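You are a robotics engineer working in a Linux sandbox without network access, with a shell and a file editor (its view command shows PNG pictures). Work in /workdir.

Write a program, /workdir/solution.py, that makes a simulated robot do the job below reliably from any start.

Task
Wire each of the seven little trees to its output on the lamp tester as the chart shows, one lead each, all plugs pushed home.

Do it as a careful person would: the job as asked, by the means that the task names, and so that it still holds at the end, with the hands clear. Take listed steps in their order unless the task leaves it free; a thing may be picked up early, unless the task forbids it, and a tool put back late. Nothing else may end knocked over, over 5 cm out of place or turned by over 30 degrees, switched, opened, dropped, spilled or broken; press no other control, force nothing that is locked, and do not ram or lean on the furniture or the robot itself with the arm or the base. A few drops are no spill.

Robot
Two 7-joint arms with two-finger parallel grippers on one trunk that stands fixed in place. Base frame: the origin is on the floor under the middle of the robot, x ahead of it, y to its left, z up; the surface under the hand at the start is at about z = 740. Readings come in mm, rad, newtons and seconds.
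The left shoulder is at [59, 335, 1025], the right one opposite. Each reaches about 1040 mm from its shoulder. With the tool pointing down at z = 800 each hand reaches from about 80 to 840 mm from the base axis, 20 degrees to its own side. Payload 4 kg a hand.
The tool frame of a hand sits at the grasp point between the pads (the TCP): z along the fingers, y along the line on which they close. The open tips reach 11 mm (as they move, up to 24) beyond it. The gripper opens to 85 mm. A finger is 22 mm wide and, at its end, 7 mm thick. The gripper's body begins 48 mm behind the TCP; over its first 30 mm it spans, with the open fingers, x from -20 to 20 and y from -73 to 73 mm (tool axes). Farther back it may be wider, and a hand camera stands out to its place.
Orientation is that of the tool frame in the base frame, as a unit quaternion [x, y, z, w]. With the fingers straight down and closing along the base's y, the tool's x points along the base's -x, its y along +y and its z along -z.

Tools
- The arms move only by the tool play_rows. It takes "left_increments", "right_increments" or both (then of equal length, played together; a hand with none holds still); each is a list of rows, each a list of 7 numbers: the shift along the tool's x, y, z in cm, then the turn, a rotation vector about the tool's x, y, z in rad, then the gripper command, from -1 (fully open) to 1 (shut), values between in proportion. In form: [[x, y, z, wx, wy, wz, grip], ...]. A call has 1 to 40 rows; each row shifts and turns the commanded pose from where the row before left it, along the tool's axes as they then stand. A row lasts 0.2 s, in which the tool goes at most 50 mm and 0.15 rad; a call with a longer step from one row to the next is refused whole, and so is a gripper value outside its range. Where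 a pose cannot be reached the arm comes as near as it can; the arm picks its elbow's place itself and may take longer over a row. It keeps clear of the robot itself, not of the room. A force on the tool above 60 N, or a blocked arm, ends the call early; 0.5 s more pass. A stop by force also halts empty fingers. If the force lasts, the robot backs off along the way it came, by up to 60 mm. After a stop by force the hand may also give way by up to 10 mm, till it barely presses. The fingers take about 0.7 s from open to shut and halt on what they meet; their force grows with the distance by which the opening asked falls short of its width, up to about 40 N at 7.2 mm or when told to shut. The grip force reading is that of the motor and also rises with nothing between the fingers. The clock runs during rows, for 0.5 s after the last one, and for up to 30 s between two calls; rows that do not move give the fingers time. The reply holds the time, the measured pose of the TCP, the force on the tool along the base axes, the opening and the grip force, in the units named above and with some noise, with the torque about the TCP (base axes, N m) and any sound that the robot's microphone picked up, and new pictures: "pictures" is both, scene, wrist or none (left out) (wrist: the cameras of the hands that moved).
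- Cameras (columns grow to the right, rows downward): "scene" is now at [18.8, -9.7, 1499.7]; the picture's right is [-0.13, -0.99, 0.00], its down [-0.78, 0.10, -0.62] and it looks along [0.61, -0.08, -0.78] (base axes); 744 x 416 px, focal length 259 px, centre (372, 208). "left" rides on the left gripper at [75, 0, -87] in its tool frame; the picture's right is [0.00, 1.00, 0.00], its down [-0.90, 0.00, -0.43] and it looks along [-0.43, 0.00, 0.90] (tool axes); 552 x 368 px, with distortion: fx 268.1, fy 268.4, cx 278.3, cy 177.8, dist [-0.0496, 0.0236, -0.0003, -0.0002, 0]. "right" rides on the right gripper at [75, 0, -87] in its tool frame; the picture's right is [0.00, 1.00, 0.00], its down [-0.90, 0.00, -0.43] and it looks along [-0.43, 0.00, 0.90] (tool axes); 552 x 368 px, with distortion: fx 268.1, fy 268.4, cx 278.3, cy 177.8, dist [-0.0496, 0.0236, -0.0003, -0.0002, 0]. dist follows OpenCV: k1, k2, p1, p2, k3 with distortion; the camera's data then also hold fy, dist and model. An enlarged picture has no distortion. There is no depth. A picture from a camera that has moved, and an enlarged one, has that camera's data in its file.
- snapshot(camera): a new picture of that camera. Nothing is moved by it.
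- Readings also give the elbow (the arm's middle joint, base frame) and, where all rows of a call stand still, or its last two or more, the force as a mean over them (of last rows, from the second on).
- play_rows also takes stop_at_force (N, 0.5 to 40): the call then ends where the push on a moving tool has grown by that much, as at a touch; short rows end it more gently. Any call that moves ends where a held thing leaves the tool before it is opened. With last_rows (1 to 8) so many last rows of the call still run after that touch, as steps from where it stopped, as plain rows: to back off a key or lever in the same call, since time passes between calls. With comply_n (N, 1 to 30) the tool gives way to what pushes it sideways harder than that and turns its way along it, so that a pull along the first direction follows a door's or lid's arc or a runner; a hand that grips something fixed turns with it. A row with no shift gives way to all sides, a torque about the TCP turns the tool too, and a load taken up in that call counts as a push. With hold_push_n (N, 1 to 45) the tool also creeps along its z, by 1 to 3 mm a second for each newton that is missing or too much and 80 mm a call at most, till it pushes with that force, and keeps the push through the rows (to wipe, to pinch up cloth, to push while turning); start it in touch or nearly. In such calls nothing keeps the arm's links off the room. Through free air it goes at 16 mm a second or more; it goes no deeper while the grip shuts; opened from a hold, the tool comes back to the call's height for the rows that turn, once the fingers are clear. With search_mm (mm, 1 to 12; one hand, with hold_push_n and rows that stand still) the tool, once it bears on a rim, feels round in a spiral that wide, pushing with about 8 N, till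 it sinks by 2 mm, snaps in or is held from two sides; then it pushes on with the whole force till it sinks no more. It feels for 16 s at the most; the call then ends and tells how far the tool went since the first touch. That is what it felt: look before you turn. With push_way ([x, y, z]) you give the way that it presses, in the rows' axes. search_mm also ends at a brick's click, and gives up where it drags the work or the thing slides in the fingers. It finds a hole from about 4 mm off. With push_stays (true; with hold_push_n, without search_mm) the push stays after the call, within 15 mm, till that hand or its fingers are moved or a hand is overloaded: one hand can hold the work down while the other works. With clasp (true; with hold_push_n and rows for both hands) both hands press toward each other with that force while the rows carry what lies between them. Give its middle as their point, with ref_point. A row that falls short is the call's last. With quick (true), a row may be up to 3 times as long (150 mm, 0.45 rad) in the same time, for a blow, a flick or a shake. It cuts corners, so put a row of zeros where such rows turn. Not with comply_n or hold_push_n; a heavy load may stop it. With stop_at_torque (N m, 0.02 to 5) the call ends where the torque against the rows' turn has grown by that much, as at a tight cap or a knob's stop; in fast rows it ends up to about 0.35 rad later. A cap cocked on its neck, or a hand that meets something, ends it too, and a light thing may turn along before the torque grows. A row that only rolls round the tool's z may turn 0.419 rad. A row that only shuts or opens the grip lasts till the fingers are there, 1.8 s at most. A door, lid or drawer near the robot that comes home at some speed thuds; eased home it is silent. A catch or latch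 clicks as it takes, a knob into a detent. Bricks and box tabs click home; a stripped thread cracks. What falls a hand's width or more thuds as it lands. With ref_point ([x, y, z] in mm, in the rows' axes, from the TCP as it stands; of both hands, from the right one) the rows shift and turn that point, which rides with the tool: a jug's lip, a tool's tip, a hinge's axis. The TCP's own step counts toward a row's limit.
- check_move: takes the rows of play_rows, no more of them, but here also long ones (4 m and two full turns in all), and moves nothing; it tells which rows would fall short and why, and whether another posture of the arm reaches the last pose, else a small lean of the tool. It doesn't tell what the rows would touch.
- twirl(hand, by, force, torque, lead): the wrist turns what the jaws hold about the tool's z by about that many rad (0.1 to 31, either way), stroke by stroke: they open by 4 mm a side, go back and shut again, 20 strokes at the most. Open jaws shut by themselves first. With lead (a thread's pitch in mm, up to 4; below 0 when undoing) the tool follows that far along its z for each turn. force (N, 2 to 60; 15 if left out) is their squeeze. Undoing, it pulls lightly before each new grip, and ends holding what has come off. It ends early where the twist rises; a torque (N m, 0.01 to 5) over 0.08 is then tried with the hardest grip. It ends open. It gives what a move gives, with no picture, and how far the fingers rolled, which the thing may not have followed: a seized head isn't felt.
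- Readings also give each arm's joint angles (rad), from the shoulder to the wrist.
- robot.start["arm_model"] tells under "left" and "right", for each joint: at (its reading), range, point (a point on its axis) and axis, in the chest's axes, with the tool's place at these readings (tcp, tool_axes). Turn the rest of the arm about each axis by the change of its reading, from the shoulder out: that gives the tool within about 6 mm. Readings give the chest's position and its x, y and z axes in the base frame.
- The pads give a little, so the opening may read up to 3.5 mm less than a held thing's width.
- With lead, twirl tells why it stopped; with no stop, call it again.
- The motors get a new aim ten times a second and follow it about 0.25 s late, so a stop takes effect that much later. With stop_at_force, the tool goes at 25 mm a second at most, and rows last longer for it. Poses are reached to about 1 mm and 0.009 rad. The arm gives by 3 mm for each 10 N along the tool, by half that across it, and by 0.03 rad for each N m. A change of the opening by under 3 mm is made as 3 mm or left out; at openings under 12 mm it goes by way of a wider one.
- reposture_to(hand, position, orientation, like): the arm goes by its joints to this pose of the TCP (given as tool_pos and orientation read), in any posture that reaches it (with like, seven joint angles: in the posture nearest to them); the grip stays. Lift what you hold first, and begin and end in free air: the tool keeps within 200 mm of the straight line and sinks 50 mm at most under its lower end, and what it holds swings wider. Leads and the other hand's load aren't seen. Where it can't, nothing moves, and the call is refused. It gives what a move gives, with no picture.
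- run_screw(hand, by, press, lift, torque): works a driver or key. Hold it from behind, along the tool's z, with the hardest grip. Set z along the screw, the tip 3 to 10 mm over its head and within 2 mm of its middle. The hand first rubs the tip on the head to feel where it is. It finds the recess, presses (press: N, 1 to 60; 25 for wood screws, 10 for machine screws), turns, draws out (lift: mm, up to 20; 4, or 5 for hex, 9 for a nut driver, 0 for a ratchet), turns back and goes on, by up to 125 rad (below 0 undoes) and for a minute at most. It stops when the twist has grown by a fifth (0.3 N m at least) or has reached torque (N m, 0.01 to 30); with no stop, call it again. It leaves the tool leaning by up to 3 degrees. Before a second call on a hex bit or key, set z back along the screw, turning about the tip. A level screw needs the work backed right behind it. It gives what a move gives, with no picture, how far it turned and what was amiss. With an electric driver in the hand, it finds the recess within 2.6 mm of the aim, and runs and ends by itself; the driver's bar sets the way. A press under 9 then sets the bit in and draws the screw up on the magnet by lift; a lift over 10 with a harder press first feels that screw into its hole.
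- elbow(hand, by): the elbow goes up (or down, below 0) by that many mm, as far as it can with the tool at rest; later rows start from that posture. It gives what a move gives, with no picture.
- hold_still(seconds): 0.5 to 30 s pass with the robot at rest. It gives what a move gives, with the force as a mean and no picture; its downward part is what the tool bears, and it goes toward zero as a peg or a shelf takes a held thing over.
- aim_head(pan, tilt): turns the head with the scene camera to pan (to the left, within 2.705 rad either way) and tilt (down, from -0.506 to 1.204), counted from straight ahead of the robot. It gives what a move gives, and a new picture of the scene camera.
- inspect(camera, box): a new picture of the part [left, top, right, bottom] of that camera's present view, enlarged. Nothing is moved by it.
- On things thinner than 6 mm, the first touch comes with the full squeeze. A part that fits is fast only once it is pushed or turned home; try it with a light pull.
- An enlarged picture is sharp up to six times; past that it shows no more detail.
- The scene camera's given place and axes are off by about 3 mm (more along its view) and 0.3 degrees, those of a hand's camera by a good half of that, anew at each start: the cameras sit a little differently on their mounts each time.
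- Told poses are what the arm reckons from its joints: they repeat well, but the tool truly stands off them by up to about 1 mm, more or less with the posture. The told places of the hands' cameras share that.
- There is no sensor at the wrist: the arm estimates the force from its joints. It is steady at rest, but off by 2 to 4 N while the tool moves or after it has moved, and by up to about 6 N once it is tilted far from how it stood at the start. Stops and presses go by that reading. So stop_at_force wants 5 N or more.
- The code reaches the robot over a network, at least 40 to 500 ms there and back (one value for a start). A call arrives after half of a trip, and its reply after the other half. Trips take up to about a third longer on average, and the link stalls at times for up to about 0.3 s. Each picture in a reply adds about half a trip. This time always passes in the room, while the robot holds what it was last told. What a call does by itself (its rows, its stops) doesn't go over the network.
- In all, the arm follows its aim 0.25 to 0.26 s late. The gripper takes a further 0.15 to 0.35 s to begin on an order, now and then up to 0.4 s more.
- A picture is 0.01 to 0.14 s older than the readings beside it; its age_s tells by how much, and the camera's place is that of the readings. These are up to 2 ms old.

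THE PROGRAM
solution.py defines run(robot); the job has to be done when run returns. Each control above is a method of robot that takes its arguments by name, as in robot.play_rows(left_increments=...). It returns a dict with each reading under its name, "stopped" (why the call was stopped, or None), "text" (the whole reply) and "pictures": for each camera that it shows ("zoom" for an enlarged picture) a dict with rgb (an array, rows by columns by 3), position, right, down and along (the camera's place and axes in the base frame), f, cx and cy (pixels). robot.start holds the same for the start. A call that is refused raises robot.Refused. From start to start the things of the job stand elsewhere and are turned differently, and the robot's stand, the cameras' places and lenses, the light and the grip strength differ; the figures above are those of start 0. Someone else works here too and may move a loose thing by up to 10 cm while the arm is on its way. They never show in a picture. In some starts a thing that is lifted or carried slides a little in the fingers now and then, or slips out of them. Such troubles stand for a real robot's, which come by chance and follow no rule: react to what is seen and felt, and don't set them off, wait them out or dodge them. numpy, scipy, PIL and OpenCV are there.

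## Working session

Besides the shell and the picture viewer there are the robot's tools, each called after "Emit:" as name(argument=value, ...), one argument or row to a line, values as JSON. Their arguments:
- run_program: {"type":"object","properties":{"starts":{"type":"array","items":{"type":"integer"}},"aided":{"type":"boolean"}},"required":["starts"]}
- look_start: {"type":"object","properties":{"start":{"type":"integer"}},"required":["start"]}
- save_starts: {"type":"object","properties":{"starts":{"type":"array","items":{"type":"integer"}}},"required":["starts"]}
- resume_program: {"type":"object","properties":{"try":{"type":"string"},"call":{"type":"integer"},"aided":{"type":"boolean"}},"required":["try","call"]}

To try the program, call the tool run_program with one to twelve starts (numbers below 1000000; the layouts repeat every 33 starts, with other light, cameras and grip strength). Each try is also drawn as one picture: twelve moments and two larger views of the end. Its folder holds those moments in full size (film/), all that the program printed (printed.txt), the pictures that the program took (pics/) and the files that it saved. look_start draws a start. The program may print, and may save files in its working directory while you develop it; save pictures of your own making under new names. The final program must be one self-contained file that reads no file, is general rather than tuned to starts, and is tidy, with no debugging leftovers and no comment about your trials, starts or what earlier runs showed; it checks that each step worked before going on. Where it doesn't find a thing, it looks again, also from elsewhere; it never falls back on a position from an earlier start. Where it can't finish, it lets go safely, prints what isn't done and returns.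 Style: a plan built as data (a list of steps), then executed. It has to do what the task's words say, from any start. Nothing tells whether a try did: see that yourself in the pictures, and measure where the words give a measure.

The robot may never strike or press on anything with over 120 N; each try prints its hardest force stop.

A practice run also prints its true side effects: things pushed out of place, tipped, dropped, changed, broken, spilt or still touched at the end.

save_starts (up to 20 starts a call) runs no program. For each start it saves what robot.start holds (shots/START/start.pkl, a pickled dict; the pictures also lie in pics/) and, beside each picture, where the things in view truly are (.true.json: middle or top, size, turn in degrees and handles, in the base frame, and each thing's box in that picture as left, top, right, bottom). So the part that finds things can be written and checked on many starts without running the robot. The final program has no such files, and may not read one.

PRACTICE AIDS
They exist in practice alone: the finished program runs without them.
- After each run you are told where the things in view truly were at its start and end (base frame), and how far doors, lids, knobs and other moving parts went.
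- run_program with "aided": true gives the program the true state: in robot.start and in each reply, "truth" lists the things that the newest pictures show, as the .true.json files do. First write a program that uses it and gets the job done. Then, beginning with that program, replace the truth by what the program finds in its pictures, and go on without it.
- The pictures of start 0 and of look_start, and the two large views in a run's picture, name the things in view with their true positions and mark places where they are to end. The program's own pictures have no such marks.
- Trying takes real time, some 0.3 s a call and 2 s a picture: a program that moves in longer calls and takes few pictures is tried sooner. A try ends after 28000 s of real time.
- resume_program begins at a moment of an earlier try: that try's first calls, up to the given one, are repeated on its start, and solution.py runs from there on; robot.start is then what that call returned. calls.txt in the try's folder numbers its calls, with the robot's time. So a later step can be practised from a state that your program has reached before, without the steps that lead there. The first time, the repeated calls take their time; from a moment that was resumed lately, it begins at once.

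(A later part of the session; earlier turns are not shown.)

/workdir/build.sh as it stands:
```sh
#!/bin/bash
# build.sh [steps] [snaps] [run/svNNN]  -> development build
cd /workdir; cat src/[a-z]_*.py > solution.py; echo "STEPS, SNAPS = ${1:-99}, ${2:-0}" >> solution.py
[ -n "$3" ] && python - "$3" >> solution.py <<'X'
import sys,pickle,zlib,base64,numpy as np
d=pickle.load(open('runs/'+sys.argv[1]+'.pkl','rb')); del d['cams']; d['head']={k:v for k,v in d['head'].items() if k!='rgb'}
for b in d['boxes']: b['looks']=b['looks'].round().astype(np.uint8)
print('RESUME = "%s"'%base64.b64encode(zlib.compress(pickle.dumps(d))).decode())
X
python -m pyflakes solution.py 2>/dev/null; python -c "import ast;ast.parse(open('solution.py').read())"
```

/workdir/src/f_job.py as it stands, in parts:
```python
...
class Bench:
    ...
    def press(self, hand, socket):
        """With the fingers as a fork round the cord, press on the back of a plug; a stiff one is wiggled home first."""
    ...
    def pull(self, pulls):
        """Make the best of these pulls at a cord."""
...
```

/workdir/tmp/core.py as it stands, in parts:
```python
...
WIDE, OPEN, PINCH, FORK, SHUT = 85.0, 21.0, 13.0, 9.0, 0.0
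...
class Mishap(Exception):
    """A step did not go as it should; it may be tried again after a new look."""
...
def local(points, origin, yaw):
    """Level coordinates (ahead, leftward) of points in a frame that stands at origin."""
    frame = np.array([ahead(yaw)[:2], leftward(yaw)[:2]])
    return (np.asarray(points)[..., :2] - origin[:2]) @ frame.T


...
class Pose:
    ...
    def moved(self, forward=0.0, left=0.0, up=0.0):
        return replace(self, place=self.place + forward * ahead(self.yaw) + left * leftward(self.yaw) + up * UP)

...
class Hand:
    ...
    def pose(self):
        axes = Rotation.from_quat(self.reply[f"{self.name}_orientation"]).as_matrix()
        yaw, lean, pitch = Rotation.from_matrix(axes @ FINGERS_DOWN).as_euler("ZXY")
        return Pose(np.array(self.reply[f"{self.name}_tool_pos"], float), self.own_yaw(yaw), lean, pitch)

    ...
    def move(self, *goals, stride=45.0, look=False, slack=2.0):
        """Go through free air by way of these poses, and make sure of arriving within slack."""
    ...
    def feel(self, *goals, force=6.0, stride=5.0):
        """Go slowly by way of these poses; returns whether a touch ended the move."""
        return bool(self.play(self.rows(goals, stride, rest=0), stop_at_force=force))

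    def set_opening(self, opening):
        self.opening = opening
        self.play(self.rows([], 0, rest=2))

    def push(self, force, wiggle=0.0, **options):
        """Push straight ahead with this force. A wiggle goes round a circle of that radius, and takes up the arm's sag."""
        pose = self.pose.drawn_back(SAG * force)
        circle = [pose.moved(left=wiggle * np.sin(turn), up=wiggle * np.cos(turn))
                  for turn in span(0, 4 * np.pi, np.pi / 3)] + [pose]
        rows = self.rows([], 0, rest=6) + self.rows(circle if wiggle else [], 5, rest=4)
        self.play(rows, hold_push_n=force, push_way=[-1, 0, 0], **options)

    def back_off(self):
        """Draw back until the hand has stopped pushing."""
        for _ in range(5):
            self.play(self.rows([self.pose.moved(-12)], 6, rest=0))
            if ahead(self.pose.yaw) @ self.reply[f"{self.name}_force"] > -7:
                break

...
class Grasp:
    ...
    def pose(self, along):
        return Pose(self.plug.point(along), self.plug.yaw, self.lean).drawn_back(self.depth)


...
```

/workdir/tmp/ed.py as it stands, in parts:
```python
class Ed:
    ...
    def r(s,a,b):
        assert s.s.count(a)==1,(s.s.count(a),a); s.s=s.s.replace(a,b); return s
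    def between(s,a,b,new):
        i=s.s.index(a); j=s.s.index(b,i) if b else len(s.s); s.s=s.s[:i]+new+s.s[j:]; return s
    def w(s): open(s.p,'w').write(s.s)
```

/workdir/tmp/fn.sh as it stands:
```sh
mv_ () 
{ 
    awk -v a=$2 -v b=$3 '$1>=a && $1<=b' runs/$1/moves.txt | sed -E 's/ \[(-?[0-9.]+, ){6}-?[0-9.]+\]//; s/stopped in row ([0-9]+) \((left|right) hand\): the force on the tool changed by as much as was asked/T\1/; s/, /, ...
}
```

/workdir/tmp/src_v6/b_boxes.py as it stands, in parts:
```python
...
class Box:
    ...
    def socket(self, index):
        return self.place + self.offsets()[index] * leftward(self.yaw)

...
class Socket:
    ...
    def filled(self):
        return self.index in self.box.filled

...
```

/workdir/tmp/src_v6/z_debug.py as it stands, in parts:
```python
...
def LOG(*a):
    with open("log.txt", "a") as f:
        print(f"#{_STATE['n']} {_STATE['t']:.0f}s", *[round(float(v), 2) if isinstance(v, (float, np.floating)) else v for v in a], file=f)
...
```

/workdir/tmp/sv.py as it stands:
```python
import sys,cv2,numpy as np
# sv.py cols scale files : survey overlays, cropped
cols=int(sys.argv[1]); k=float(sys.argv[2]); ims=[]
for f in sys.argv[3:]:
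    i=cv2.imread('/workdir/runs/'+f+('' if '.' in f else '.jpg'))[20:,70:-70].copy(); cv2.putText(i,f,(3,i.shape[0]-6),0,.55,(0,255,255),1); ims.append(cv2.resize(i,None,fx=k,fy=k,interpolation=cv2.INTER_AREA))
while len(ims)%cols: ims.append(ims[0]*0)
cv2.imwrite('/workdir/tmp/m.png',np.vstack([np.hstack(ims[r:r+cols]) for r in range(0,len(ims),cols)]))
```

```bash
cd /workdir; cut -c1-220 runs/037_start132/log.txt; source tmp/fn.sh; mv_ 037_start132 1 16 260
```

```text
#0 0s plan [6, 4, 2, 1, 3, 5, 7]
#2 0s survey 14 ([698.0, -79.0], -0.2) ([698.7, 213.4], -0.2) ([696.8, -344.9], -0.0) rings 0.23
#7 922s press True [-34.83   4.5 ] [-31.8, -0.6, 7.5]
#10 926s !! push a plug home into socket 2 of the short trough: the right hand was stopped: stopped in row 4 (right hand): the held thing left the tool; the commanded pose is now the measured one
#14 931s survey 14 ([698.0, -79.0], -0.2) ([698.7, 213.4], -0.2) ([690.8, -344.9], -0.3) rings 0.24
#16 941s steady short trough True [-3.07  0.53 -0.96] [-0.2, -0.6, -0.1]
#21 947s survey 14 ([698.0, -79.0], -0.2) ([698.7, 213.4], -0.2) ([696.8, -345.0], -0.0) rings 0.25
#24 959s steady short trough True [-9.14  0.53  0.54] [-1.9, -0.2, 1.3]
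#29 966s survey 14 ([698.0, -79.0], -0.2) ([698.7, 213.4], -0.2) ([696.8, -345.0], -0.0) rings 0.24
#34 983s press False [-34.53   4.53] [-31.5, 0.4, 7.5]
#39 994s press False [-33.03   4.84] [-4.8, 1.0, 2.7]
#43 1004s press False [-34.53   4.73] [-31.3, 0.3, 7.1]
#46 1008s !! push a plug home into socket 2 of the short trough: the right hand was stopped: stopped in row 3 (right hand): the held thing left the tool; the commanded pose is now the measured one
#50 1013s survey 14 ([698.0, -79.0], -0.2) ([698.7, 213.4], -0.2) ([693.8, -344.9], -0.6) rings 0.25
#55 1030s press False [-31.38   4.39] [-30.8, 2.6, 6.9]
#60 1041s press False [-29.88   4.51] [-3.9, 0.9, 2.2]
#64 1052s press False [-31.89   5.59] [-32.1, -0.3, 8.0]
#68 1057s !! push a plug home into socket 2 of the short trough: the plug has not snapped home
#72 1062s survey 14 ([698.0, -79.0], -0.2) ([698.7, 213.4], -0.2) ([696.8, -344.9], -0.0) rings 0.25
#77 1080s press False [-34.43   4.5 ] [-31.2, 1.8, 6.7]
#82 1091s press False [-33.13   4.81] [-4.3, 0.5, 2.5]
#84 1093s !! push a plug home into socket 2 of the short trough: the right hand was stopped: stopped in row 3 (right hand): the held thing left the tool; the commanded pose is now the measured one
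#88 1098s survey 14 ([698.0, -79.0], -0.2) ([698.7, 213.4], -0.2) ([691.8, -344.9], -0.0) rings 0.23
#94 1118s press False [-29.33   5.  ] [-30.9, 1.7, 7.8]
#99 1129s press False [-27.83   4.81] [-4.0, 0.1, 2.7]
#103 1141s press False [-29.83   5.  ] [-31.4, -0.3, 8.1]
#107 1146s !! push a plug home into socket 2 of the short trough: the plug has not snapped home
#111 1151s survey 14 ([698.0, -79.0], -0.2) ([698.7, 213.4], -0.2) ([696.8, -344.9], -0.0) rings 0.26
#116 1168s press False [-34.63   4.9 ] [-32.1, 0.0, 6.9]
#121 1179s press False [-32.83   4.21] [-3.7, 0.7, 2.2]
#125 1190s press False [-34.53   5.  ] [-31.5, 1.0, 7.3]
#129 1195s !! push a plug home into socket 2 of the short trough: the plug has not snapped home
#133 1200s survey 14 ([698.0, -79.0], -0.2) ([698.7, 213.4], -0.2) ([696.8, -344.9], -0.0) rings 0.24
#138 1217s press False [-34.43   4.7 ] [-31.3, -0.1, 4.7]
#143 1228s press False [-32.83   4.21] [-3.8, -0.2, 3.0]
#147 1238s press False [-34.53   4.8 ] [-31.4, -0.4, 5.9]
#151 1243s !! push a plug home into socket 2 of the short trough: the plug has not snapped home
#155 1248s survey 14 ([698.0, -79.0], -0.2) ([698.7, 213.4], -0.2) ([696.8, -344.9], -0.0) rings 0.24
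#160 1266s press False [-34.63   4.4 ] [-31.8, 1.7, 3.7]
#163 1269s !! push a plug home into socket 2 of the short trough: the right hand was stopped: stopped in row 3 (right hand): the held thing left the tool; the commanded pose is now the measured one
#167 1274s survey 14 ([698.0, -79.0], -0.2) ([698.7, 213.4], -0.2) ([693.8, -344.9], -0.3) rings 0.25
#172 1291s press False [-31.25   3.73] [-30.7, 2.0, 6.1]
#177 1302s press False [-29.85   4.34] [-3.3, 0.6, 3.0]
#181 1313s press False [-31.56   5.13] [-31.5, 0.2, 7.4]
#185 1318s !! push a plug home into socket 2 of the short trough: the plug has not snapped home
#189 1323s survey 14 ([698.0, -79.0], -0.2) ([698.7, 213.4], -0.2) ([696.8, -344.9], -0.0) rings 0.24
#195 1341s press False [-34.43   4.39] [-31.1, 0.8, 5.8]
#200 1352s press False [-32.73   3.99] [-5.1, -0.6, 2.1]
#204 1362s press False [-34.53   4.49] [-31.4, 0.2, 6.7]
#208 1367s !! push a plug home into socket 2 of the short trough: the plug has not snapped home
#212 1372s survey 14 ([698.0, -79.0], -0.2) ([698.7, 213.4], -0.2) ([696.8, -344.9], -0.0) rings 0.25
#217 1390s press False [-34.73   4.99] [-32.0, -0.3, 4.9]
#222 1401s press False [-32.93   5.19] [-5.1, -1.3, 2.1]
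#226 1411s press False [-34.63   5.29] [-31.3, 0.6, 6.7]
#230 1416s !! push a plug home into socket 2 of the short trough: the plug has not snapped home
#234 1422s survey 14 ([698.0, -79.0], -0.2) ([698.7, 213.4], -0.2) ([696.8, -344.9], -0.0) rings 0.23
#239 1438s press False [-34.63   4.79] [-31.9, 0.1, 5.9]
#244 1449s press False [-33.23   4.29] [-3.8, -0.2, 3.0]
#248 1460s press False [-34.93   4.69] [-31.9, 0.7, 7.7]
#252 1464s !! push a plug home into socket 2 of the short trough: the plug has not snapped home
#256 1470s survey 14 ([698.0, -79.0], -0.2) ([698.7, 213.4], -0.2) ([696.8, -344.9], -0.0) rings 0.25
#256 1470s !! Not done: push a plug home into socket 2 of the short trough
3 911.5 r 19 [641.6,-340.2,813.7] [-0.7,-0.8,0.4] 20.8 
4 913.3 r 6 [641.8,-339.9,788.2] [0.3,0.2,1.1] 20.8 
5 914.6 r 2 [641.8,-340.0,788.3] [0.2,0.1,1.2] 9.9 
6 916.9 r 15 [656.1,-340.0,788.0] [-1.7,0.3,1.2] 9.9 T9
7 922.3 r 24 [662.0,-340.4,788.9] [-31.8,-0.6,7.5] 7.8  heard: snap
8 923.3 r 2 [661.5,-340.3,788.7] [-10.6,-0.2,0.9] 7.8 
9 924.4 r 3 [656.6,-340.6,789.4] [3.1,0.3,-2.5] 7.8 
10 925.6 r 4 [639.5,-339.6,789.4] [-0.4,-0.2,1.1] 9.9 stopped in row 4 (right hand): the held thing left the tool
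11 927.6 r 7 [600.0,-339.7,949.6] [0.8,-0.5,-0.5] 9.9 
12 930.9 r 14 [394.7,-478.9,991.0] [-0.3,0.1,0.5] 9.9 
15 937.5 r 18 [655.6,-341.4,782.6] [0.5,0.4,0.1] 85.2 
16 940.8 r 23 [684.9,-339.7,782.7] [-0.2,-0.6,-0.1] 85.2 T14
```

```bash
cd /workdir/tmp; python - <<'X'
from ed import Ed
Ed('f_job.py').between('''    def press(self, hand, socket):''','''    def pull(self, pulls):''','''    def press(self, hand, socket):
        """With the fingers as a fork round the cord, press on the back of a plug; a stiff one is wiggled home first."""
        start = hand.pose
        for force in (32, 45, 32):
            snapped = socket.snapped
            hand.set_opening(FORK)
            touched = hand.feel(start.moved(36), stride=2.5)
            if touched:
                hand.push(25 if snapped else force, wiggle=0.0 if snapped else 1.5)
                LOG("press", hand.heard_snap, local(hand.pose.place, socket.place, socket.box.yaw), hand.reply[hand.name + "_force"], hand.width)
                hand.back_off()
            hand.set_opening(OPEN)
            socket.mark(snapped=touched and hand.heard_snap)
            if snapped or not touched:
                break
            hand.move(start, stride=10, slack=5)
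        if not socket.snapped:
            raise Mishap("the plug has not snapped home")

''').r('''        socket.box.filled.add(socket.index)
''','''        socket.mark(snapped=hand.heard_snap)
''').w()
Ed('b_boxes.py').r('''    def __str__(self):
        return f"socket''','''    def mark(self, snapped):
        """Note that a plug sits in this socket, and whether it has snapped home."""
        self.box.filled.add(self.index)
        (self.box.snapped.add if snapped else self.box.snapped.discard)(self.index)

    def __str__(self):
        return f"socket''').w()
X
cd ..; sed -n '/def plug_in/,/def pull/p' src/f_job.py; ./build.sh 99 0 034_start132/sv357
```

```text
    def plug_in(self, hand, socket):
        """Push the plug in this hand home into a socket, and let go of it."""
        yaw, lean = socket.box.yaw, plan_lean(hand, socket, socket.box.filled)
        guess = self.head_error.corrected(socket.place)
        self.carry(hand, seated_pose(guess, yaw, lean, hand.depth).moved(-42))
        centre_camera(hand)
        place = find_socket(hand, socket, guess)
        self.head_error.learn(socket.place, place)
        home = seated_pose(place, yaw, lean, hand.depth)
        hand.move(home.moved(-30), home.moved(BODY_END - PIN_END - 4), stride=8)
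        hand.heard_snap = False
        hand.push(30, search_mm=5)
        LOG("push", hand.heard_snap, local(hand.pose.place, home.place, yaw), hand.pose.place[2] - home.place[2], "lean", lean, "cam", hand.camera_shift)
        if not hand.heard_snap and local(hand.pose.place, home.place, yaw)[0] < -7:
            hand.move(hand.pose.moved(-30), stride=8)
            raise Mishap(f"the pin did not find {socket}")
        socket.mark(snapped=hand.heard_snap)
        hand.set_opening(OPEN)
        hand.move(seated_pose(place, yaw, lean).moved(BEHIND_PLUG - GRIP_AT), stride=10)
        self.press(hand, socket)

    def press(self, hand, socket):
        """With the fingers as a fork round the cord, press on the back of a plug; a stiff one is wiggled home first."""
        start = hand.pose
        for force in (32, 45, 32):
            snapped = socket.snapped
            hand.set_opening(FORK)
            touched = hand.feel(start.moved(36), stride=2.5)
            if touched:
                hand.push(25 if snapped else force, wiggle=0.0 if snapped else 1.5)
                LOG("press", hand.heard_snap, local(hand.pose.place, socket.place, socket.box.yaw), hand.reply[hand.name + "_force"], hand.width)
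                hand.back_off()
            hand.set_opening(OPEN)
            socket.mark(snapped=touched and hand.heard_snap)
            if snapped or not touched:
                break
            hand.move(start, stride=10, slack=5)
        if not socket.snapped:
            raise Mishap("the plug has not snapped home")

    def pull(self, pulls):
```

Emit:
resume_program(
  try="034_start132",
  call=357,
)

```text
start 132: the program ran to its end; ended at 942 s after 20 calls; force stops 0; side effects: none; picture: runs/038_start132/film.png
truly, at the start (base frame, mm): test lead middle [465.0, 17.0, 743.0]; lead plug middle [457.0, 260.0, 747.0], turned -179.0 degrees; lead plug middle [475.0, -227.0, 747.0], turned 3.0 degrees; test lead middle [510.0, -167.0, 742.0]; lead plug middle [493.0, 77.0, 747.0], turned -176.0 degrees; lead plug middle [528.0, -410.0, 747.0], turned 5.0 degrees; test lead middle [525.0, -10.0, 743.0]; lead plug middle [512.0, 233.0, 747.0], turned 3.0 degrees; lead plug middle [535.0, -254.0, 747.0], turned -177.0 degrees; test lead middle [584.0, -106.0, 743.0]; lead plug middle [574.0, 138.0, 747.0], turned 2.0 degrees; lead plug middle [588.0, -350.0, 747.0], turned -179.0 degrees; test lead middle [566.0, 6.0, 742.0]; lead plug middle [561.0, 249.0, 747.0], turned -178.0 degrees; lead plug middle [552.0, -238.0, 747.0], turned -9.0 degrees; test lead middle [625.0, -162.0, 743.0]
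truly, at the end (base frame, mm): test lead middle [561.0, -268.0, 752.0]; lead plug middle [687.0, -340.0, 770.0], turned 87.0 degrees; lead plug middle [687.0, -189.0, 770.0], turned 91.0 degrees; test lead middle [579.0, -259.0, 752.0]; lead plug middle [687.0, -402.0, 770.0], turned 86.0 degrees; lead plug middle [687.0, -113.0, 770.0], turned -92.0 degrees; test lead middle [585.0, -29.0, 750.0]; lead plug middle [687.0, -151.0, 770.0], turned -89.0 degrees; lead plug middle [687.0, 124.0, 770.0], turned -91.0 degrees; test lead middle [571.0, -155.0, 751.0]; lead plug middle [687.0, -278.0, 770.0], turned 88.0 degrees; lead plug middle [687.0, -37.0, 770.0], turned 94.0 degrees; test lead middle [590.0, 79.0, 751.0]; lead plug middle [687.0, -75.0, 770.0], turned -89.0 degrees; lead plug middle [687.0, 248.0, 770.0], turned -91.0 degrees; test lead middle [563.0, 112.0, 751.0]
#20 All seven trees are wired.
```

```bash
cd /workdir; cut -c1-200 runs/038_start132/log.txt; ls runs | tail -3
```

```text
#0 0s plan [6, 4, 2, 1, 3, 5, 7]
#2 0s survey 14 ([698.0, -79.0], -0.2) ([698.7, 213.4], -0.2) ([696.8, -344.9], -0.0) rings 0.23
#7 923s press True [-34.83   4.9 ] [-31.5, -0.4, 7.4] 9.9
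#14 934s press True [-35.23   4.5 ] [-24.5, -1.4, 8.6] 7.8
#20 942s survey 14 ([698.0, -79.0], -0.2) ([698.7, 213.4], -0.2) ([696.8, -344.9], -0.0) rings 0.25
#20 942s !! All seven trees are wired.
036_start206
037_start132
038_start132
```

```bash
cd /workdir; ./build.sh; rm -rf tmp/src_v7; cp -r src tmp/src_v7; tail -2 solution.py
```

```text
Bench.find_things = _find2
STEPS, SNAPS = 99, 0
```

Emit:
run_program(
  starts=[200,203,198,217,211,201,202,199,204,205,212,213],
)

```text
start 200: the program ran to its end; ended at 979 s after 362 calls; force stops 0; side effects: none; picture: runs/039_start200/film.png
truly, at the start (base frame, mm): test lead middle [434.0, 160.0, 743.0]; lead plug middle [472.0, 400.0, 747.0], turned 168.0 degrees; lead plug middle [381.0, -77.0, 747.0], turned -10.0 degrees; test lead middle [406.0, -155.0, 743.0]; lead plug middle [402.0, 89.0, 747.0], turned -171.0 degrees; lead plug middle [410.0, -399.0, 747.0], turned 1.0 degrees; test lead middle [471.0, -66.0, 744.0]; lead plug middle [538.0, 166.0, 747.0], turned -9.0 degrees; lead plug middle [429.0, -302.0, 747.0], turned -178.0 degrees; test lead middle [467.0, -149.0, 744.0]; lead plug middle [461.0, 94.0, 747.0], turned -1.0 degrees; lead plug middle [487.0, -392.0, 747.0], turned -175.0 degrees; test lead middle [516.0, 93.0, 744.0]; lead plug middle [515.0, 337.0, 747.0], turned 178.0 degrees; lead plug middle [509.0, -151.0, 747.0], turned -4.0 degrees; test lead middle [463.0, -41.0, 743.0]
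truly, at the end (base frame, mm): test lead middle [489.0, 76.0, 751.0]; lead plug middle [587.0, -78.0, 770.0], turned -77.0 degrees; lead plug middle [587.0, 241.0, 770.0], turned -93.0 degrees; test lead middle [462.0, -270.0, 752.0]; lead plug middle [587.0, -347.0, 770.0], turned 87.0 degrees; lead plug middle [587.0, -192.0, 770.0], turned 96.0 degrees; test lead middle [473.0, -166.0, 751.0]; lead plug middle [587.0, -285.0, 770.0], turned 86.0 degrees; lead plug middle [587.0, -40.0, 770.0], turned 100.0 degrees; test lead middle [481.0, -259.0, 752.0]; lead plug middle [587.0, -409.0, 770.0], turned -88.0 degrees; lead plug middle [587.0, -116.0, 770.0], turned -90.0 degrees; test lead middle [483.0, -40.0, 750.0]; lead plug middle [587.0, -154.0, 770.0], turned 86.0 degrees; lead plug middle [587.0, 117.0, 770.0], turned 92.0 degrees; test lead middle [462.0, 99.0, 754.0]
#362 All seven trees are wired.

start 203: the program ran to its end; ended at 967 s after 355 calls; force stops 0; side effects: none; picture: runs/039_start203/film.png
truly, at the start (base frame, mm): test lead middle [480.0, 162.0, 744.0]; lead plug middle [475.0, 404.0, 747.0], turned -179.0 degrees; lead plug middle [550.0, -60.0, 747.0], turned 42.0 degrees; test lead middle [498.0, -125.0, 743.0]; lead plug middle [491.0, 119.0, 747.0], turned -180.0 degrees; lead plug middle [506.0, -368.0, 747.0], turned 1.0 degrees; test lead middle [489.0, -14.0, 743.0]; lead plug middle [507.0, 229.0, 747.0], turned -2.0 degrees; lead plug middle [468.0, -257.0, 747.0], turned 175.0 degrees; test lead middle [563.0, -42.0, 743.0]; lead plug middle [555.0, 202.0, 747.0], turned 2.0 degrees; lead plug middle [569.0, -286.0, 747.0], turned -179.0 degrees; test lead middle [590.0, 134.0, 742.0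]; lead plug middle [586.0, 378.0, 747.0], turned -179.0 degrees; lead plug middle [597.0, -109.0, 747.0], turned 2.0 degrees; test lead middle [618.0, -157.0, 743.0]
truly, at the end (base frame, mm): test lead middle [561.0, 160.0, 754.0]; lead plug middle [687.0, 86.0, 770.0], turned 90.0 degrees; lead plug middle [687.0, 236.0, 770.0], turned 90.0 degrees; test lead middle [580.0, -211.0, 753.0]; lead plug middle [687.0, -359.0, 770.0], turned 88.0 degrees; lead plug middle [687.0, -66.0, 770.0], turned 91.0 degrees; test lead middle [562.0, -228.0, 752.0]; lead plug middle [687.0, -297.0, 770.0], turned 84.0 degrees; lead plug middle [687.0, -142.0, 770.0], turned 92.0 degrees; test lead middle [571.0, -110.0, 751.0]; lead plug middle [687.0, -235.0, 770.0], turned -80.0 degrees; lead plug middle [687.0, 10.0, 770.0], turned -91.0 degrees; test lead middle [594.0, 140.0, 751.0]; lead plug middle [687.0, -28.0, 770.0], turned -89.0 degrees; lead plug middle [687.0, 298.0, 770.0], turned -92.0 degrees; test lead middle [584.0, 28.0, 752.0]
#355 All seven trees are wired.

start 198: the program ran to its end; ended at 1006 s after 354 calls; force stops 0; side effects: none; picture: runs/039_start198/film.png
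truly, at the start (base frame, mm): test lead middle [465.0, 16.0, 743.0]; lead plug middle [457.0, 260.0, 747.0], turned -179.0 degrees; lead plug middle [475.0, -227.0, 747.0], turned 3.0 degrees; test lead middle [510.0, -167.0, 742.0]; lead plug middle [493.0, 77.0, 747.0], turned -176.0 degrees; lead plug middle [528.0, -410.0, 747.0], turned 5.0 degrees; test lead middle [525.0, -11.0, 743.0]; lead plug middle [512.0, 233.0, 747.0], turned 3.0 degrees; lead plug middle [535.0, -254.0, 747.0], turned -177.0 degrees; test lead middle [584.0, -106.0, 743.0]; lead plug middle [574.0, 138.0, 747.0], turned 2.0 degrees; lead plug middle [588.0, -350.0, 747.0], turned -179.0 degrees; test lead middle [566.0, 5.0, 742.0]; lead plug middle [561.0, 249.0, 747.0], turned -178.0 degrees; lead plug middle [552.0, -238.0, 747.0], turned -9.0 degrees; test lead middle [625.0, -162.0, 743.0]
truly, at the end (base frame, mm): test lead middle [561.0, -267.0, 752.0]; lead plug middle [687.0, -341.0, 770.0], turned 87.0 degrees; lead plug middle [687.0, -192.0, 770.0], turned 96.0 degrees; test lead middle [570.0, -162.0, 751.0]; lead plug middle [687.0, -279.0, 770.0], turned 86.0 degrees; lead plug middle [687.0, -40.0, 770.0], turned -91.0 degrees; test lead middle [584.0, -32.0, 750.0]; lead plug middle [687.0, -154.0, 770.0], turned -89.0 degrees; test lead middle [578.0, -256.0, 752.0]; lead plug middle [686.0, -403.0, 770.0], turned 81.0 degrees; lead plug middle [687.0, -116.0, 770.0], turned -92.0 degrees; test lead middle [591.0, 78.0, 751.0]; lead plug middle [687.0, -78.0, 770.0], turned -88.0 degrees; test lead middle [563.0, 109.0, 751.0]; lead plug middle [687.0, 36.0, 770.0], turned -89.0 degrees; lead plug middle [687.0, 187.0, 770.0], turned -93.0 degrees
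#354 All seven trees are wired.

start 217: the program ran to its end; ended at 930 s after 371 calls; force stops 0; side effects: none; picture: runs/039_start217/film.png
truly, at the start (base frame, mm): test lead middle [523.0, -99.0, 743.0]; lead plug middle [503.0, 144.0, 747.0], turned -176.0 degrees; lead plug middle [544.0, -342.0, 747.0], turned 5.0 degrees; test lead middle [509.0, -240.0, 742.0]; lead plug middle [502.0, 4.0, 747.0], turned -179.0 degrees; lead plug middle [519.0, -483.0, 747.0], turned 3.0 degrees; test lead middle [579.0, -107.0, 743.0]; lead plug middle [563.0, 136.0, 747.0], turned 4.0 degrees; lead plug middle [592.0, -351.0, 747.0], turned -177.0 degrees; test lead middle [557.0, -207.0, 743.0]; lead plug middle [551.0, 37.0, 747.0], turned 2.0 degrees; lead plug middle [561.0, -451.0, 747.0], turned -179.0 degrees; test lead middle [590.0, 42.0, 742.0]; lead plug middle [585.0, 286.0, 747.0], turned -179.0 degrees; lead plug middle [597.0, -202.0, 747.0], turned 2.0 degrees; test lead middle [640.0, -189.0, 743.0]
truly, at the end (base frame, mm): test lead middle [562.0, 68.0, 751.0]; lead plug middle [687.0, -17.0, 770.0], turned -89.0 degrees; lead plug middle [687.0, 143.0, 770.0], turned 92.0 degrees; test lead middle [561.0, -313.0, 752.0]; lead plug middle [687.0, -384.0, 770.0], turned 76.0 degrees; lead plug middle [687.0, -245.0, 770.0], turned -92.0 degrees; test lead middle [581.0, -66.0, 750.0]; lead plug middle [687.0, -207.0, 770.0], turned -90.0 degrees; test lead middle [569.0, -207.0, 751.0]; lead plug middle [687.0, -322.0, 770.0], turned 88.0 degrees; lead plug middle [687.0, -93.0, 770.0], turned 92.0 degrees; test lead middle [595.0, 32.0, 752.0]; lead plug middle [687.0, -131.0, 770.0], turned -90.0 degrees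; test lead middle [576.0, -307.0, 752.0]; lead plug middle [687.0, -446.0, 770.0], turned 88.0 degrees; lead plug middle [687.0, -169.0, 770.0], turned 91.0 degrees
#371 All seven trees are wired.

start 211: the program ran to its end; ended at 923 s after 361 calls; force stops 0; side effects: none; picture: runs/039_start211/film.png
truly, at the start (base frame, mm): test lead middle [444.0, 17.0, 743.0]; lead plug middle [468.0, 260.0, 747.0], turned 175.0 degrees; lead plug middle [422.0, -226.0, 747.0], turned -5.0 degrees; test lead middle [410.0, -158.0, 742.0]; lead plug middle [407.0, 86.0, 747.0], turned -180.0 degrees; lead plug middle [414.0, -402.0, 747.0], turned 1.0 degrees; test lead middle [386.0, 54.0, 743.0]; lead plug middle [409.0, 297.0, 747.0], turned -5.0 degrees; lead plug middle [362.0, -189.0, 747.0], turned 174.0 degrees; test lead middle [452.0, -96.0, 743.0]; lead plug middle [416.0, 143.0, 747.0], turned -156.0 degrees; lead plug middle [457.0, -340.0, 747.0], turned 0.0 degrees; test lead middle [480.0, 152.0, 743.0]; lead plug middle [478.0, 394.0, 747.0], turned 3.0 degrees; lead plug middle [413.0, -73.0, 750.0], turned 142.0 degrees; test lead middle [508.0, -53.0, 743.0]
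truly, at the end (base frame, mm): test lead middle [489.0, 134.0, 750.0]; lead plug middle [587.0, -23.0, 770.0], turned 89.0 degrees; lead plug middle [587.0, 298.0, 770.0], turned 91.0 degrees; test lead middle [462.0, -223.0, 752.0]; lead plug middle [587.0, -293.0, 770.0], turned 88.0 degrees; lead plug middle [587.0, -137.0, 770.0], turned -95.0 degrees; test lead middle [486.0, 205.0, 751.0]; lead plug middle [587.0, 53.0, 770.0], turned -89.0 degrees; lead plug middle [587.0, 360.0, 770.0], turned 93.0 degrees; test lead middle [472.0, -105.0, 751.0]; lead plug middle [587.0, -231.0, 770.0], turned 88.0 degrees; lead plug middle [587.0, 15.0, 770.0], turned 91.0 degrees; test lead middle [463.0, 161.0, 752.0]; lead plug middle [587.0, 91.0, 770.0], turned -90.0 degrees; lead plug middle [587.0, 237.0, 770.0], turned -90.0 degrees; test lead middle [481.0, -207.0, 752.0]
#361 All seven trees are wired.

start 201: the program ran to its end; ended at 1025 s after 362 calls; force stops 0; side effects: none; picture: runs/039_start201/film.png
truly, at the start (base frame, mm): test lead middle [423.0, 131.0, 743.0]; lead plug middle [415.0, 375.0, 747.0], turned -178.0 degrees; lead plug middle [434.0, -113.0, 747.0], turned 3.0 degrees; test lead middle [468.0, -165.0, 743.0]; lead plug middle [465.0, 77.0, 747.0], turned 176.0 degrees; lead plug middle [487.0, -408.0, 747.0], turned 2.0 degrees; test lead middle [440.0, 57.0, 743.0]; lead plug middle [458.0, 300.0, 747.0], turned -4.0 degrees; lead plug middle [418.0, -186.0, 747.0], turned 175.0 degrees; test lead middle [483.0, -84.0, 744.0]; lead plug middle [546.0, 152.0, 747.0], turned 166.0 degrees; lead plug middle [438.0, -322.0, 747.0], turned -1.0 degrees; test lead middle [510.0, 40.0, 742.0]; lead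 plug middle [531.0, 283.0, 747.0], turned 174.0 degrees; lead plug middle [488.0, -203.0, 747.0], turned -5.0 degrees; test lead middle [569.0, -60.0, 743.0]
truly, at the end (base frame, mm): test lead middle [521.0, -105.0, 751.0]; lead plug middle [637.0, -229.0, 770.0], turned 87.0 degrees; lead plug middle [637.0, 10.0, 770.0], turned 97.0 degrees; test lead middle [528.0, -209.0, 751.0]; lead plug middle [637.0, -353.0, 770.0], turned 88.0 degrees; lead plug middle [637.0, -66.0, 770.0], turned 91.0 degrees; test lead middle [529.0, 21.0, 750.0]; lead plug middle [637.0, -104.0, 770.0], turned -89.0 degrees; lead plug middle [637.0, 166.0, 770.0], turned 92.0 degrees; test lead middle [512.0, -214.0, 752.0]; lead plug middle [637.0, -291.0, 770.0], turned 83.0 degrees; lead plug middle [637.0, -142.0, 770.0], turned 122.0 degrees; test lead middle [540.0, 123.0, 751.0]; lead plug middle [637.0, -28.0, 770.0], turned 74.0 degrees; lead plug middle [637.0, 290.0, 770.0], turned 94.0 degrees; test lead middle [512.0, 155.0, 752.0]
#362 All seven trees are wired.

start 202: the program ran to its end; ended at 933 s after 363 calls; force stops 0; side effects: none; picture: runs/039_start202/film.png
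truly, at the start (base frame, mm): test lead middle [323.0, -1.0, 743.0]; lead plug middle [324.0, 242.0, 747.0], turned -180.0 degrees; lead plug middle [300.0, -242.0, 747.0], turned -15.0 degrees; test lead middle [342.0, -148.0, 742.0]; lead plug middle [355.0, 95.0, 747.0], turned 176.0 degrees; lead plug middle [330.0, -392.0, 747.0], turned -2.0 degrees; test lead middle [381.0, 78.0, 743.0]; lead plug middle [373.0, 322.0, 747.0], turned 2.0 degrees; lead plug middle [387.0, -166.0, 747.0], turned -179.0 degrees; test lead middle [415.0, -145.0, 743.0]; lead plug middle [422.0, 99.0, 747.0], turned -1.0 degrees; lead plug middle [406.0, -388.0, 747.0], turned 178.0 degrees; test lead middle [440.0, 98.0, 742.0]; lead plug middle [439.0, 342.0, 747.0], turned -180.0 degrees; lead plug middle [444.0, -146.0, 747.0], turned 1.0 degrees; test lead middle [460.0, -66.0, 743.0]
truly, at the end (base frame, mm): test lead middle [413.0, 176.0, 752.0]; lead plug middle [537.0, 86.0, 770.0], turned 90.0 degrees; lead plug middle [537.0, 247.0, 770.0], turned 91.0 degrees; test lead middle [412.0, -228.0, 751.0]; lead plug middle [537.0, -302.0, 770.0], turned 88.0 degrees; lead plug middle [537.0, -142.0, 770.0], turned 98.0 degrees; test lead middle [431.0, 34.0, 749.0]; lead plug middle [537.0, -104.0, 770.0], turned -88.0 degrees; lead plug middle [537.0, 185.0, 770.0], turned 92.0 degrees; test lead middle [432.0, -211.0, 751.0]; lead plug middle [537.0, -364.0, 770.0], turned 89.0 degrees; lead plug middle [537.0, -66.0, 770.0], turned 90.0 degrees; test lead middle [445.0, 132.0, 751.0]; lead plug middle [537.0, -28.0, 770.0], turned 89.0 degrees; lead plug middle [537.0, 309.0, 770.0], turned 93.0 degrees; test lead middle [423.0, -117.0, 750.0]
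#363 All seven trees are wired.

start 199: the program ran to its end; ended at 857 s after 348 calls; force stops 0; side effects: none; picture: runs/039_start199/film.png
truly, at the start (base frame, mm): test lead middle [414.0, 51.0, 743.0]; lead plug middle [414.0, 295.0, 747.0], turned 180.0 degrees; lead plug middle [415.0, -193.0, 747.0], turned 1.0 degrees; test lead middle [470.0, -10.0, 742.0]; lead plug middle [450.0, 233.0, 747.0], turned -176.0 degrees; lead plug middle [492.0, -253.0, 747.0], turned 5.0 degrees; test lead middle [469.0, 125.0, 743.0]; lead plug middle [446.0, 367.0, 747.0], turned 6.0 degrees; lead plug middle [491.0, -119.0, 747.0], turned -175.0 degrees; test lead middle [515.0, -75.0, 743.0]; lead plug middle [523.0, 169.0, 747.0], turned -2.0 degrees; lead plug middle [504.0, -319.0, 747.0], turned 177.0 degrees; test lead middle [542.0, 108.0, 742.0]; lead plug middle [544.0, 352.0, 747.0], turned 179.0 degrees; lead plug middle [542.0, -136.0, 747.0], turned 0.0 degrees; test lead middle [568.0, -91.0, 743.0]
truly, at the end (base frame, mm): test lead middle [512.0, -212.0, 752.0]; lead plug middle [637.0, -291.0, 770.0], turned 89.0 degrees; lead plug middle [637.0, -142.0, 770.0], turned 91.0 degrees; test lead middle [520.0, -114.0, 751.0]; lead plug middle [637.0, -230.0, 770.0], turned 89.0 degrees; lead plug middle [637.0, 10.0, 770.0], turned -95.0 degrees; test lead middle [516.0, 168.0, 751.0]; lead plug middle [637.0, 86.0, 770.0], turned -89.0 degrees; lead plug middle [637.0, 237.0, 770.0], turned -92.0 degrees; test lead middle [529.0, -207.0, 752.0]; lead plug middle [637.0, -354.0, 770.0], turned 76.0 degrees; lead plug middle [637.0, -66.0, 770.0], turned -92.0 degrees; test lead middle [540.0, 129.0, 751.0];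 lead plug middle [637.0, -28.0, 770.0], turned 88.0 degrees; lead plug middle [637.0, 298.0, 770.0], turned 93.0 degrees; test lead middle [534.0, 17.0, 749.0]
#348 All seven trees are wired.

start 204: the program ran to its end; ended at 937 s after 379 calls; force stops 0; side effects: none; picture: runs/039_start204/film.png
truly, at the start (base frame, mm): test lead middle [367.0, 56.0, 743.0]; lead plug middle [355.0, 300.0, 747.0], turned -178.0 degrees; lead plug middle [380.0, -187.0, 747.0], turned 3.0 degrees; test lead middle [404.0, -32.0, 742.0]; lead plug middle [391.0, 212.0, 747.0], turned -177.0 degrees; lead plug middle [418.0, -276.0, 747.0], turned 4.0 degrees; test lead middle [427.0, 112.0, 743.0]; lead plug middle [413.0, 355.0, 747.0], turned 4.0 degrees; lead plug middle [438.0, -132.0, 747.0], turned -178.0 degrees; test lead middle [478.0, -44.0, 743.0]; lead plug middle [473.0, 199.0, 747.0], turned -1.0 degrees; lead plug middle [484.0, -286.0, 747.0], turned -174.0 degrees; test lead middle [488.0, 61.0, 743.0]; lead plug middle [483.0, 305.0, 747.0], turned 1.0 degrees; lead plug middle [490.0, -183.0, 747.0], turned -176.0 degrees; test lead middle [502.0, -110.0, 743.0]
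truly, at the end (base frame, mm): test lead middle [462.0, -221.0, 752.0]; lead plug middle [587.0, -294.0, 770.0], turned 88.0 degrees; lead plug middle [587.0, -144.0, 770.0], turned -169.0 degrees; test lead middle [470.0, -112.0, 751.0]; lead plug middle [587.0, -232.0, 770.0], turned 88.0 degrees; lead plug middle [587.0, 8.0, 770.0], turned 91.0 degrees; test lead middle [465.0, 169.0, 751.0]; lead plug middle [587.0, 84.0, 770.0], turned -90.0 degrees; lead plug middle [587.0, 243.0, 770.0], turned -101.0 degrees; test lead middle [480.0, 38.0, 749.0]; lead plug middle [587.0, -106.0, 770.0], turned -86.0 degrees; lead plug middle [587.0, 181.0, 770.0], turned -92.0 degrees; test lead middle [495.0, 130.0, 752.0]; lead plug middle [587.0, -30.0, 770.0], turned 88.0 degrees; lead plug middle [587.0, 305.0, 770.0], turned 92.0 degrees; test lead middle [479.0, -211.0, 751.0]
#379 All seven trees are wired.

start 205: the program ran to its end; ended at 915 s after 367 calls; force stops 0; side effects: none; picture: runs/039_start205/film.png
truly, at the start (base frame, mm): test lead middle [499.0, 169.0, 743.0]; lead plug middle [556.0, 405.0, 747.0], turned -18.0 degrees; lead plug middle [428.0, -61.0, 747.0], turned 176.0 degrees; test lead middle [439.0, -104.0, 742.0]; lead plug middle [450.0, 139.0, 747.0], turned 175.0 degrees; lead plug middle [432.0, -348.0, 747.0], turned -2.0 degrees; test lead middle [508.0, 27.0, 743.0]; lead plug middle [508.0, 268.0, 747.0], turned 2.0 degrees; lead plug middle [483.0, -216.0, 747.0], turned 178.0 degrees; test lead middle [543.0, -79.0, 743.0]; lead plug middle [582.0, 160.0, 747.0], turned -3.0 degrees; lead plug middle [452.0, -301.0, 747.0], turned 146.0 degrees; test lead middle [532.0, -5.0, 762.0];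 lead plug middle [458.0, 210.0, 747.0], turned -172.0 degrees; lead plug middle [694.0, -85.0, 817.0], turned 110.0 degrees; test lead middle [546.0, -188.0, 743.0]
truly, at the end (base frame, mm): test lead middle [513.0, 102.0, 752.0]; lead plug middle [637.0, 36.0, 770.0], turned 82.0 degrees; lead plug middle [637.0, 185.0, 770.0], turned 96.0 degrees; test lead middle [511.0, -265.0, 751.0]; lead plug middle [637.0, -341.0, 770.0], turned 84.0 degrees; lead plug middle [637.0, -192.0, 770.0], turned 129.0 degrees; test lead middle [521.0, -167.0, 751.0]; lead plug middle [637.0, -279.0, 770.0], turned -86.0 degrees; lead plug middle [637.0, -40.0, 770.0], turned 94.0 degrees; test lead middle [529.0, -255.0, 752.0]; lead plug middle [637.0, -403.0, 770.0], turned 88.0 degrees; lead plug middle [637.0, -116.0, 770.0], turned 91.0 degrees; test lead middle [533.0, -33.0, 750.0]; lead plug middle [637.0, -154.0, 770.0], turned 90.0 degrees; lead plug middle [637.0, 123.0, 770.0], turned 91.0 degrees; test lead middle [541.0, 80.0, 751.0]
#367 All seven trees are wired.

start 212: the program ran to its end; ended at 978 s after 363 calls; force stops 0; side effects: none; picture: runs/039_start212/film.png
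truly, at the start (base frame, mm): test lead middle [409.0, 20.0, 743.0]; lead plug middle [405.0, 264.0, 747.0], turned -179.0 degrees; lead plug middle [415.0, -224.0, 747.0], turned 2.0 degrees; test lead middle [456.0, -143.0, 742.0]; lead plug middle [462.0, 101.0, 747.0], turned 178.0 degrees; lead plug middle [453.0, -387.0, 747.0], turned 0.0 degrees; test lead middle [484.0, 54.0, 743.0]; lead plug middle [473.0, 298.0, 747.0], turned 3.0 degrees; lead plug middle [494.0, -190.0, 747.0], turned -178.0 degrees; test lead middle [544.0, -42.0, 743.0]; lead plug middle [572.0, 200.0, 747.0], turned -5.0 degrees; lead plug middle [514.0, -284.0, 747.0], turned 172.0 degrees; test lead middle [542.0, 155.0, 743.0]; lead plug middle [526.0, 399.0, 747.0], turned -177.0 degrees; lead plug middle [560.0, -88.0, 747.0], turned -3.0 degrees; test lead middle [584.0, -157.0, 743.0]
truly, at the end (base frame, mm): test lead middle [512.0, -225.0, 752.0]; lead plug middle [637.0, -296.0, 770.0], turned 78.0 degrees; lead plug middle [637.0, -142.0, 770.0], turned 100.0 degrees; test lead middle [530.0, -209.0, 751.0]; lead plug middle [637.0, -358.0, 770.0], turned 84.0 degrees; lead plug middle [637.0, -66.0, 770.0], turned -92.0 degrees; test lead middle [529.0, 37.0, 749.0]; lead plug middle [637.0, -104.0, 770.0], turned -89.0 degrees; lead plug middle [637.0, 174.0, 770.0], turned -92.0 degrees; test lead middle [522.0, -105.0, 751.0]; lead plug middle [637.0, -234.0, 770.0], turned -86.0 degrees; lead plug middle [637.0, 10.0, 770.0], turned -91.0 degrees; test lead middle [535.0, 198.0, 752.0]; lead plug middle [637.0, 48.0, 770.0], turned 89.0 degrees; lead plug middle [637.0, 360.0, 770.0], turned 91.0 degrees; test lead middle [514.0, 168.0, 751.0]
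#363 All seven trees are wired.

start 213: the program ran to its end; ended at 1083 s after 366 calls; force stops 0; side effects: none; picture: runs/039_start213/film.png
truly, at the start (base frame, mm): test lead middle [424.0, 148.0, 743.0]; lead plug middle [436.0, 392.0, 747.0], turned 177.0 degrees; lead plug middle [414.0, -96.0, 747.0], turned -2.0 degrees; test lead middle [433.0, -100.0, 742.0]; lead plug middle [443.0, 144.0, 747.0], turned 177.0 degrees; lead plug middle [425.0, -344.0, 747.0], turned -1.0 degrees; test lead middle [477.0, -11.0, 743.0]; lead plug middle [474.0, 233.0, 747.0], turned 1.0 degrees; lead plug middle [480.0, -255.0, 747.0], turned -179.0 degrees; test lead middle [551.0, 19.0, 743.0]; lead plug middle [561.0, 262.0, 747.0], turned -2.0 degrees; lead plug middle [539.0, -225.0, 747.0], turned 177.0 degrees; test lead middle [498.0, 58.0, 743.0]; lead plug middle [526.0, 300.0, 747.0], turned 174.0 degrees; lead plug middle [440.0, -177.0, 747.0], turned -25.0 degrees; test lead middle [578.0, -70.0, 743.0]
truly, at the end (base frame, mm): test lead middle [513.0, 167.0, 752.0]; lead plug middle [637.0, 80.0, 770.0], turned 89.0 degrees; lead plug middle [637.0, 236.0, 770.0], turned 92.0 degrees; test lead middle [512.0, -234.0, 752.0]; lead plug middle [637.0, -309.0, 770.0], turned 84.0 degrees; lead plug middle [637.0, -148.0, 770.0], turned -92.0 degrees; test lead middle [543.0, 128.0, 751.0]; lead plug middle [637.0, -34.0, 770.0], turned -86.0 degrees; lead plug middle [637.0, 298.0, 770.0], turned -116.0 degrees; test lead middle [523.0, -115.0, 751.0]; lead plug middle [637.0, -247.0, 770.0], turned 85.0 degrees; lead plug middle [637.0, 4.0, 770.0], turned 110.0 degrees; test lead middle [531.0, 20.0, 750.0];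 lead plug middle [637.0, -110.0, 770.0], turned 89.0 degrees; lead plug middle [637.0, 174.0, 770.0], turned 91.0 degrees; test lead middle [532.0, -224.0, 752.0]
#366 All seven trees are wired.
```

```bash
cd /workdir; python tmp/sum.py 039; python tmp/sv.py 3 0.5 $(for d in runs/039_*; do echo $(basename $d)/$(ls $d | grep 'sv.*jpg' | tail -1 | cut -c1-5); done)
```

```text
039_start198 1005s St-8 Sl-8 Ss23 Ss-8 | #36 o6 L(-4,57,-0.2) sure13 | #81 o4 L(-2,1,-0.3) | #126 o2 L(10,69,-0.3) | #171 o1 L(1,-32,-0.4) | #218 o3 L(-1,-75,0.2) P(-1,-1) | #263 o5 P(-1,0) L(-2,10,0.4) P(-3,-1) | #308 o7 L(-8,-6,0.4) P(-1,-1) !!#354 All seven trees are wired. 

039_start199 857s St-11 Sl-13 Ss-10 | #30 o6 hov(-6,0) P(8,-2) L(4,66,-0.2) | #75 o4 L(9,17,-0.4) | #120 o2(c70) hov(1,5) L(45,71,-0.3) | #165 o1 L(5,21,-0.3) | #210 o3(c25) L(28,-111,0.3) | #257 o5 L(4,30,0.5) | #302 o7 L(18,51,0.7) !!#348 All seven trees are wired. 

039_start200 978s St-15 Sl-8 Sl-16 Ss-5 Ss-15 | #43 o6 hov(-7,-11) P(9,-1) L(7,74,-0.1) c80 touch2 | #90 o4 P(10,-1) L(3,22,-0.1) | #135 o2 P(11,-0) L(8,-1,-0.3) P(8,-2) | #180 o1 P(11,-0) L(0,-3,-0.5) | #225 o3(c30) hov(5,-2) L(14,5,0.3) sure14 | #272 o5 L(6,0,0.4) | #317 o7 L(-1,-11,0.5) !!#362 All seven trees are wired. 

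039_start201 1023s St-17 Sl-6 Sl-19 Ss12 Ss-17 | #43 o6 hov(-9,0) L(35,80,-0.3) sure22 c30 | #90 o4 L(9,0,-0.4) | #135 o2 L(5,4,-0.4) | #180 o1 L(10,-18,-0.6) | #226 o3 L(0,6,0.4) sure16 | #271 o5 L(0,49,0.5) | #316 o7 L(11,21,0.5) !!#362 All seven trees are wired. 

039_start202 932s St-8 Sl-0 Sl-9 Ss18 Ss-7 | #43 o6 L(22,75,-0.3) sure22 c25 | #91 o4 L(13,0,-0.3) | #136 o2 L(22,6,-0.4) | #182 o1 L(4,0,-0.4) | #227 o3 L(4,-3,0.4) | #273 o5 L(3,-7,0.3) P(-1,0) | #318 o7 L(15,-72,0.2) P(-1,-0) !!#363 All seven trees are wired. 

039_start203 966s St-19 Sl-19 Ss4 Ss-18 | #36 o6 hov(-8,2) L(10,-11,0.4) | #83 o4 L(16,73,-0.2) sure24 | #129 o2 L(1,-43,-0.4) | #174 o1 L(-11,18,-0.2) | #219 o3 L(30,-73,0.3) | #264 o5 L(25,-25,0.5) | #309 o7 L(0,3,0.5) !!#355 All seven trees are wired. 

039_start204 937s St8 St-10 Sl1 Sl-11 Ss3 Ss-9 | #51 o6(c40) touch3 P(11,-1) L(19,83,-0.2) sure5 c30 pull#75 pinch#80 | #107 o4 P(12,-1) L(6,-47,-0.5) | #152 o2 P(11,-1) L(7,-12,-0.4) | #198 o1 P(12,-1) L(2,6,-0.4) | #243 o3 hov(4,-6) L(7,21,0.4) | #288 o5 L(2,-65,0.3) | #333 o7 L(29,-72,0.3) !!#379 All seven trees are wired. 

039_start205 915s St-16 Sl-15 Ss1 Ss-18 | #36 o6 hov(-5,3) L(48,-20,-0.6) c14 | #83 o4(c75) hov(-2,-6) L(9,-33,-0.4) | #132 o2(c20) L(6,2,-0.2) PF(-3,-2) | #185 o1 L(13,0,-0.3) | #230 o3(c25) L(14,-6,0.3) hov(-2,4) | #277 o5(c50) L(15,-3,0.4) | #322 o7 L(2,-4,0.5) !!#367 All seven trees are wired. 

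039_start211 922s St-14 St-21 Sl-21 Ss-5 Ss-21 | #44 o6 hov(-14,3) L(12,94,-0.3) | #89 o4(c25) P(5,4) L(-9,78,-0.2) | #136 o2 L(-10,91,-0.2) | #181 o1 L(8,-27,-0.5) | #226 o3 L(16,-14,0.5) | #271 o5 L(18,6,0.4) | #316 o7 L(32,-78,0.3) !!#361 All seven trees are wired. 

039_start212 977s St-12 Sl-12 Ss3 Ss-11 | #37 o6 hov(-3,-7) P(9,-1) L(8,-15,-0.4) | #82 o4(c20) P(11,-1) L(7,8,-0.3) | #128 o2 P(10,-0) L(1,-16,-0.6) | #173 o1 P(10,-0) L(-53,54,0.0) | #219 o3 L(0,26,0.4) | #264 o5 PF(-3,-1) L(-3,15,0.4) | #317 o7 L(26,-9,0.5) !!#363 All seven trees are wired. 

039_start213 1081s St-15 Sl-14 Ss9 Ss-19 | #37 o6 hov(-3,-5) L(-9,-33,-0.4) sure23 | #82 o4 L(5,-14,-0.4) | #127 o2 PF(-0,2) prF#146 L(5,-23,-0.4) | #186 o1 L(4,-4,-0.3) | #231 o3 L(8,37,0.5) | #276 o5 L(-37,-70,0.1) P(-0,0) | #321 o7 L(2,-7,0.4) !!#366 All seven trees are wired. 

039_start217 930s St-3 Sl3 Sl-4 Ss-0 Ss-6 | #43 o6 L(-56,40,-0.0) c30 | #90 o4 P(7,-2) L(12,60,-0.3) | #136 o2 L(2,-54,-0.3) | #181 o1 PF(1,-3) L(40,65,-0.3) | #234 o3 touch2 L(-23,14,0.6) c30 touch2 | #281 o5 touch2 L(-15,26,0.4) sure19 touch2 | #326 o7 touch1 L(-17,-3,0.7) touch1 !!#371 All seven trees are wired. 
```

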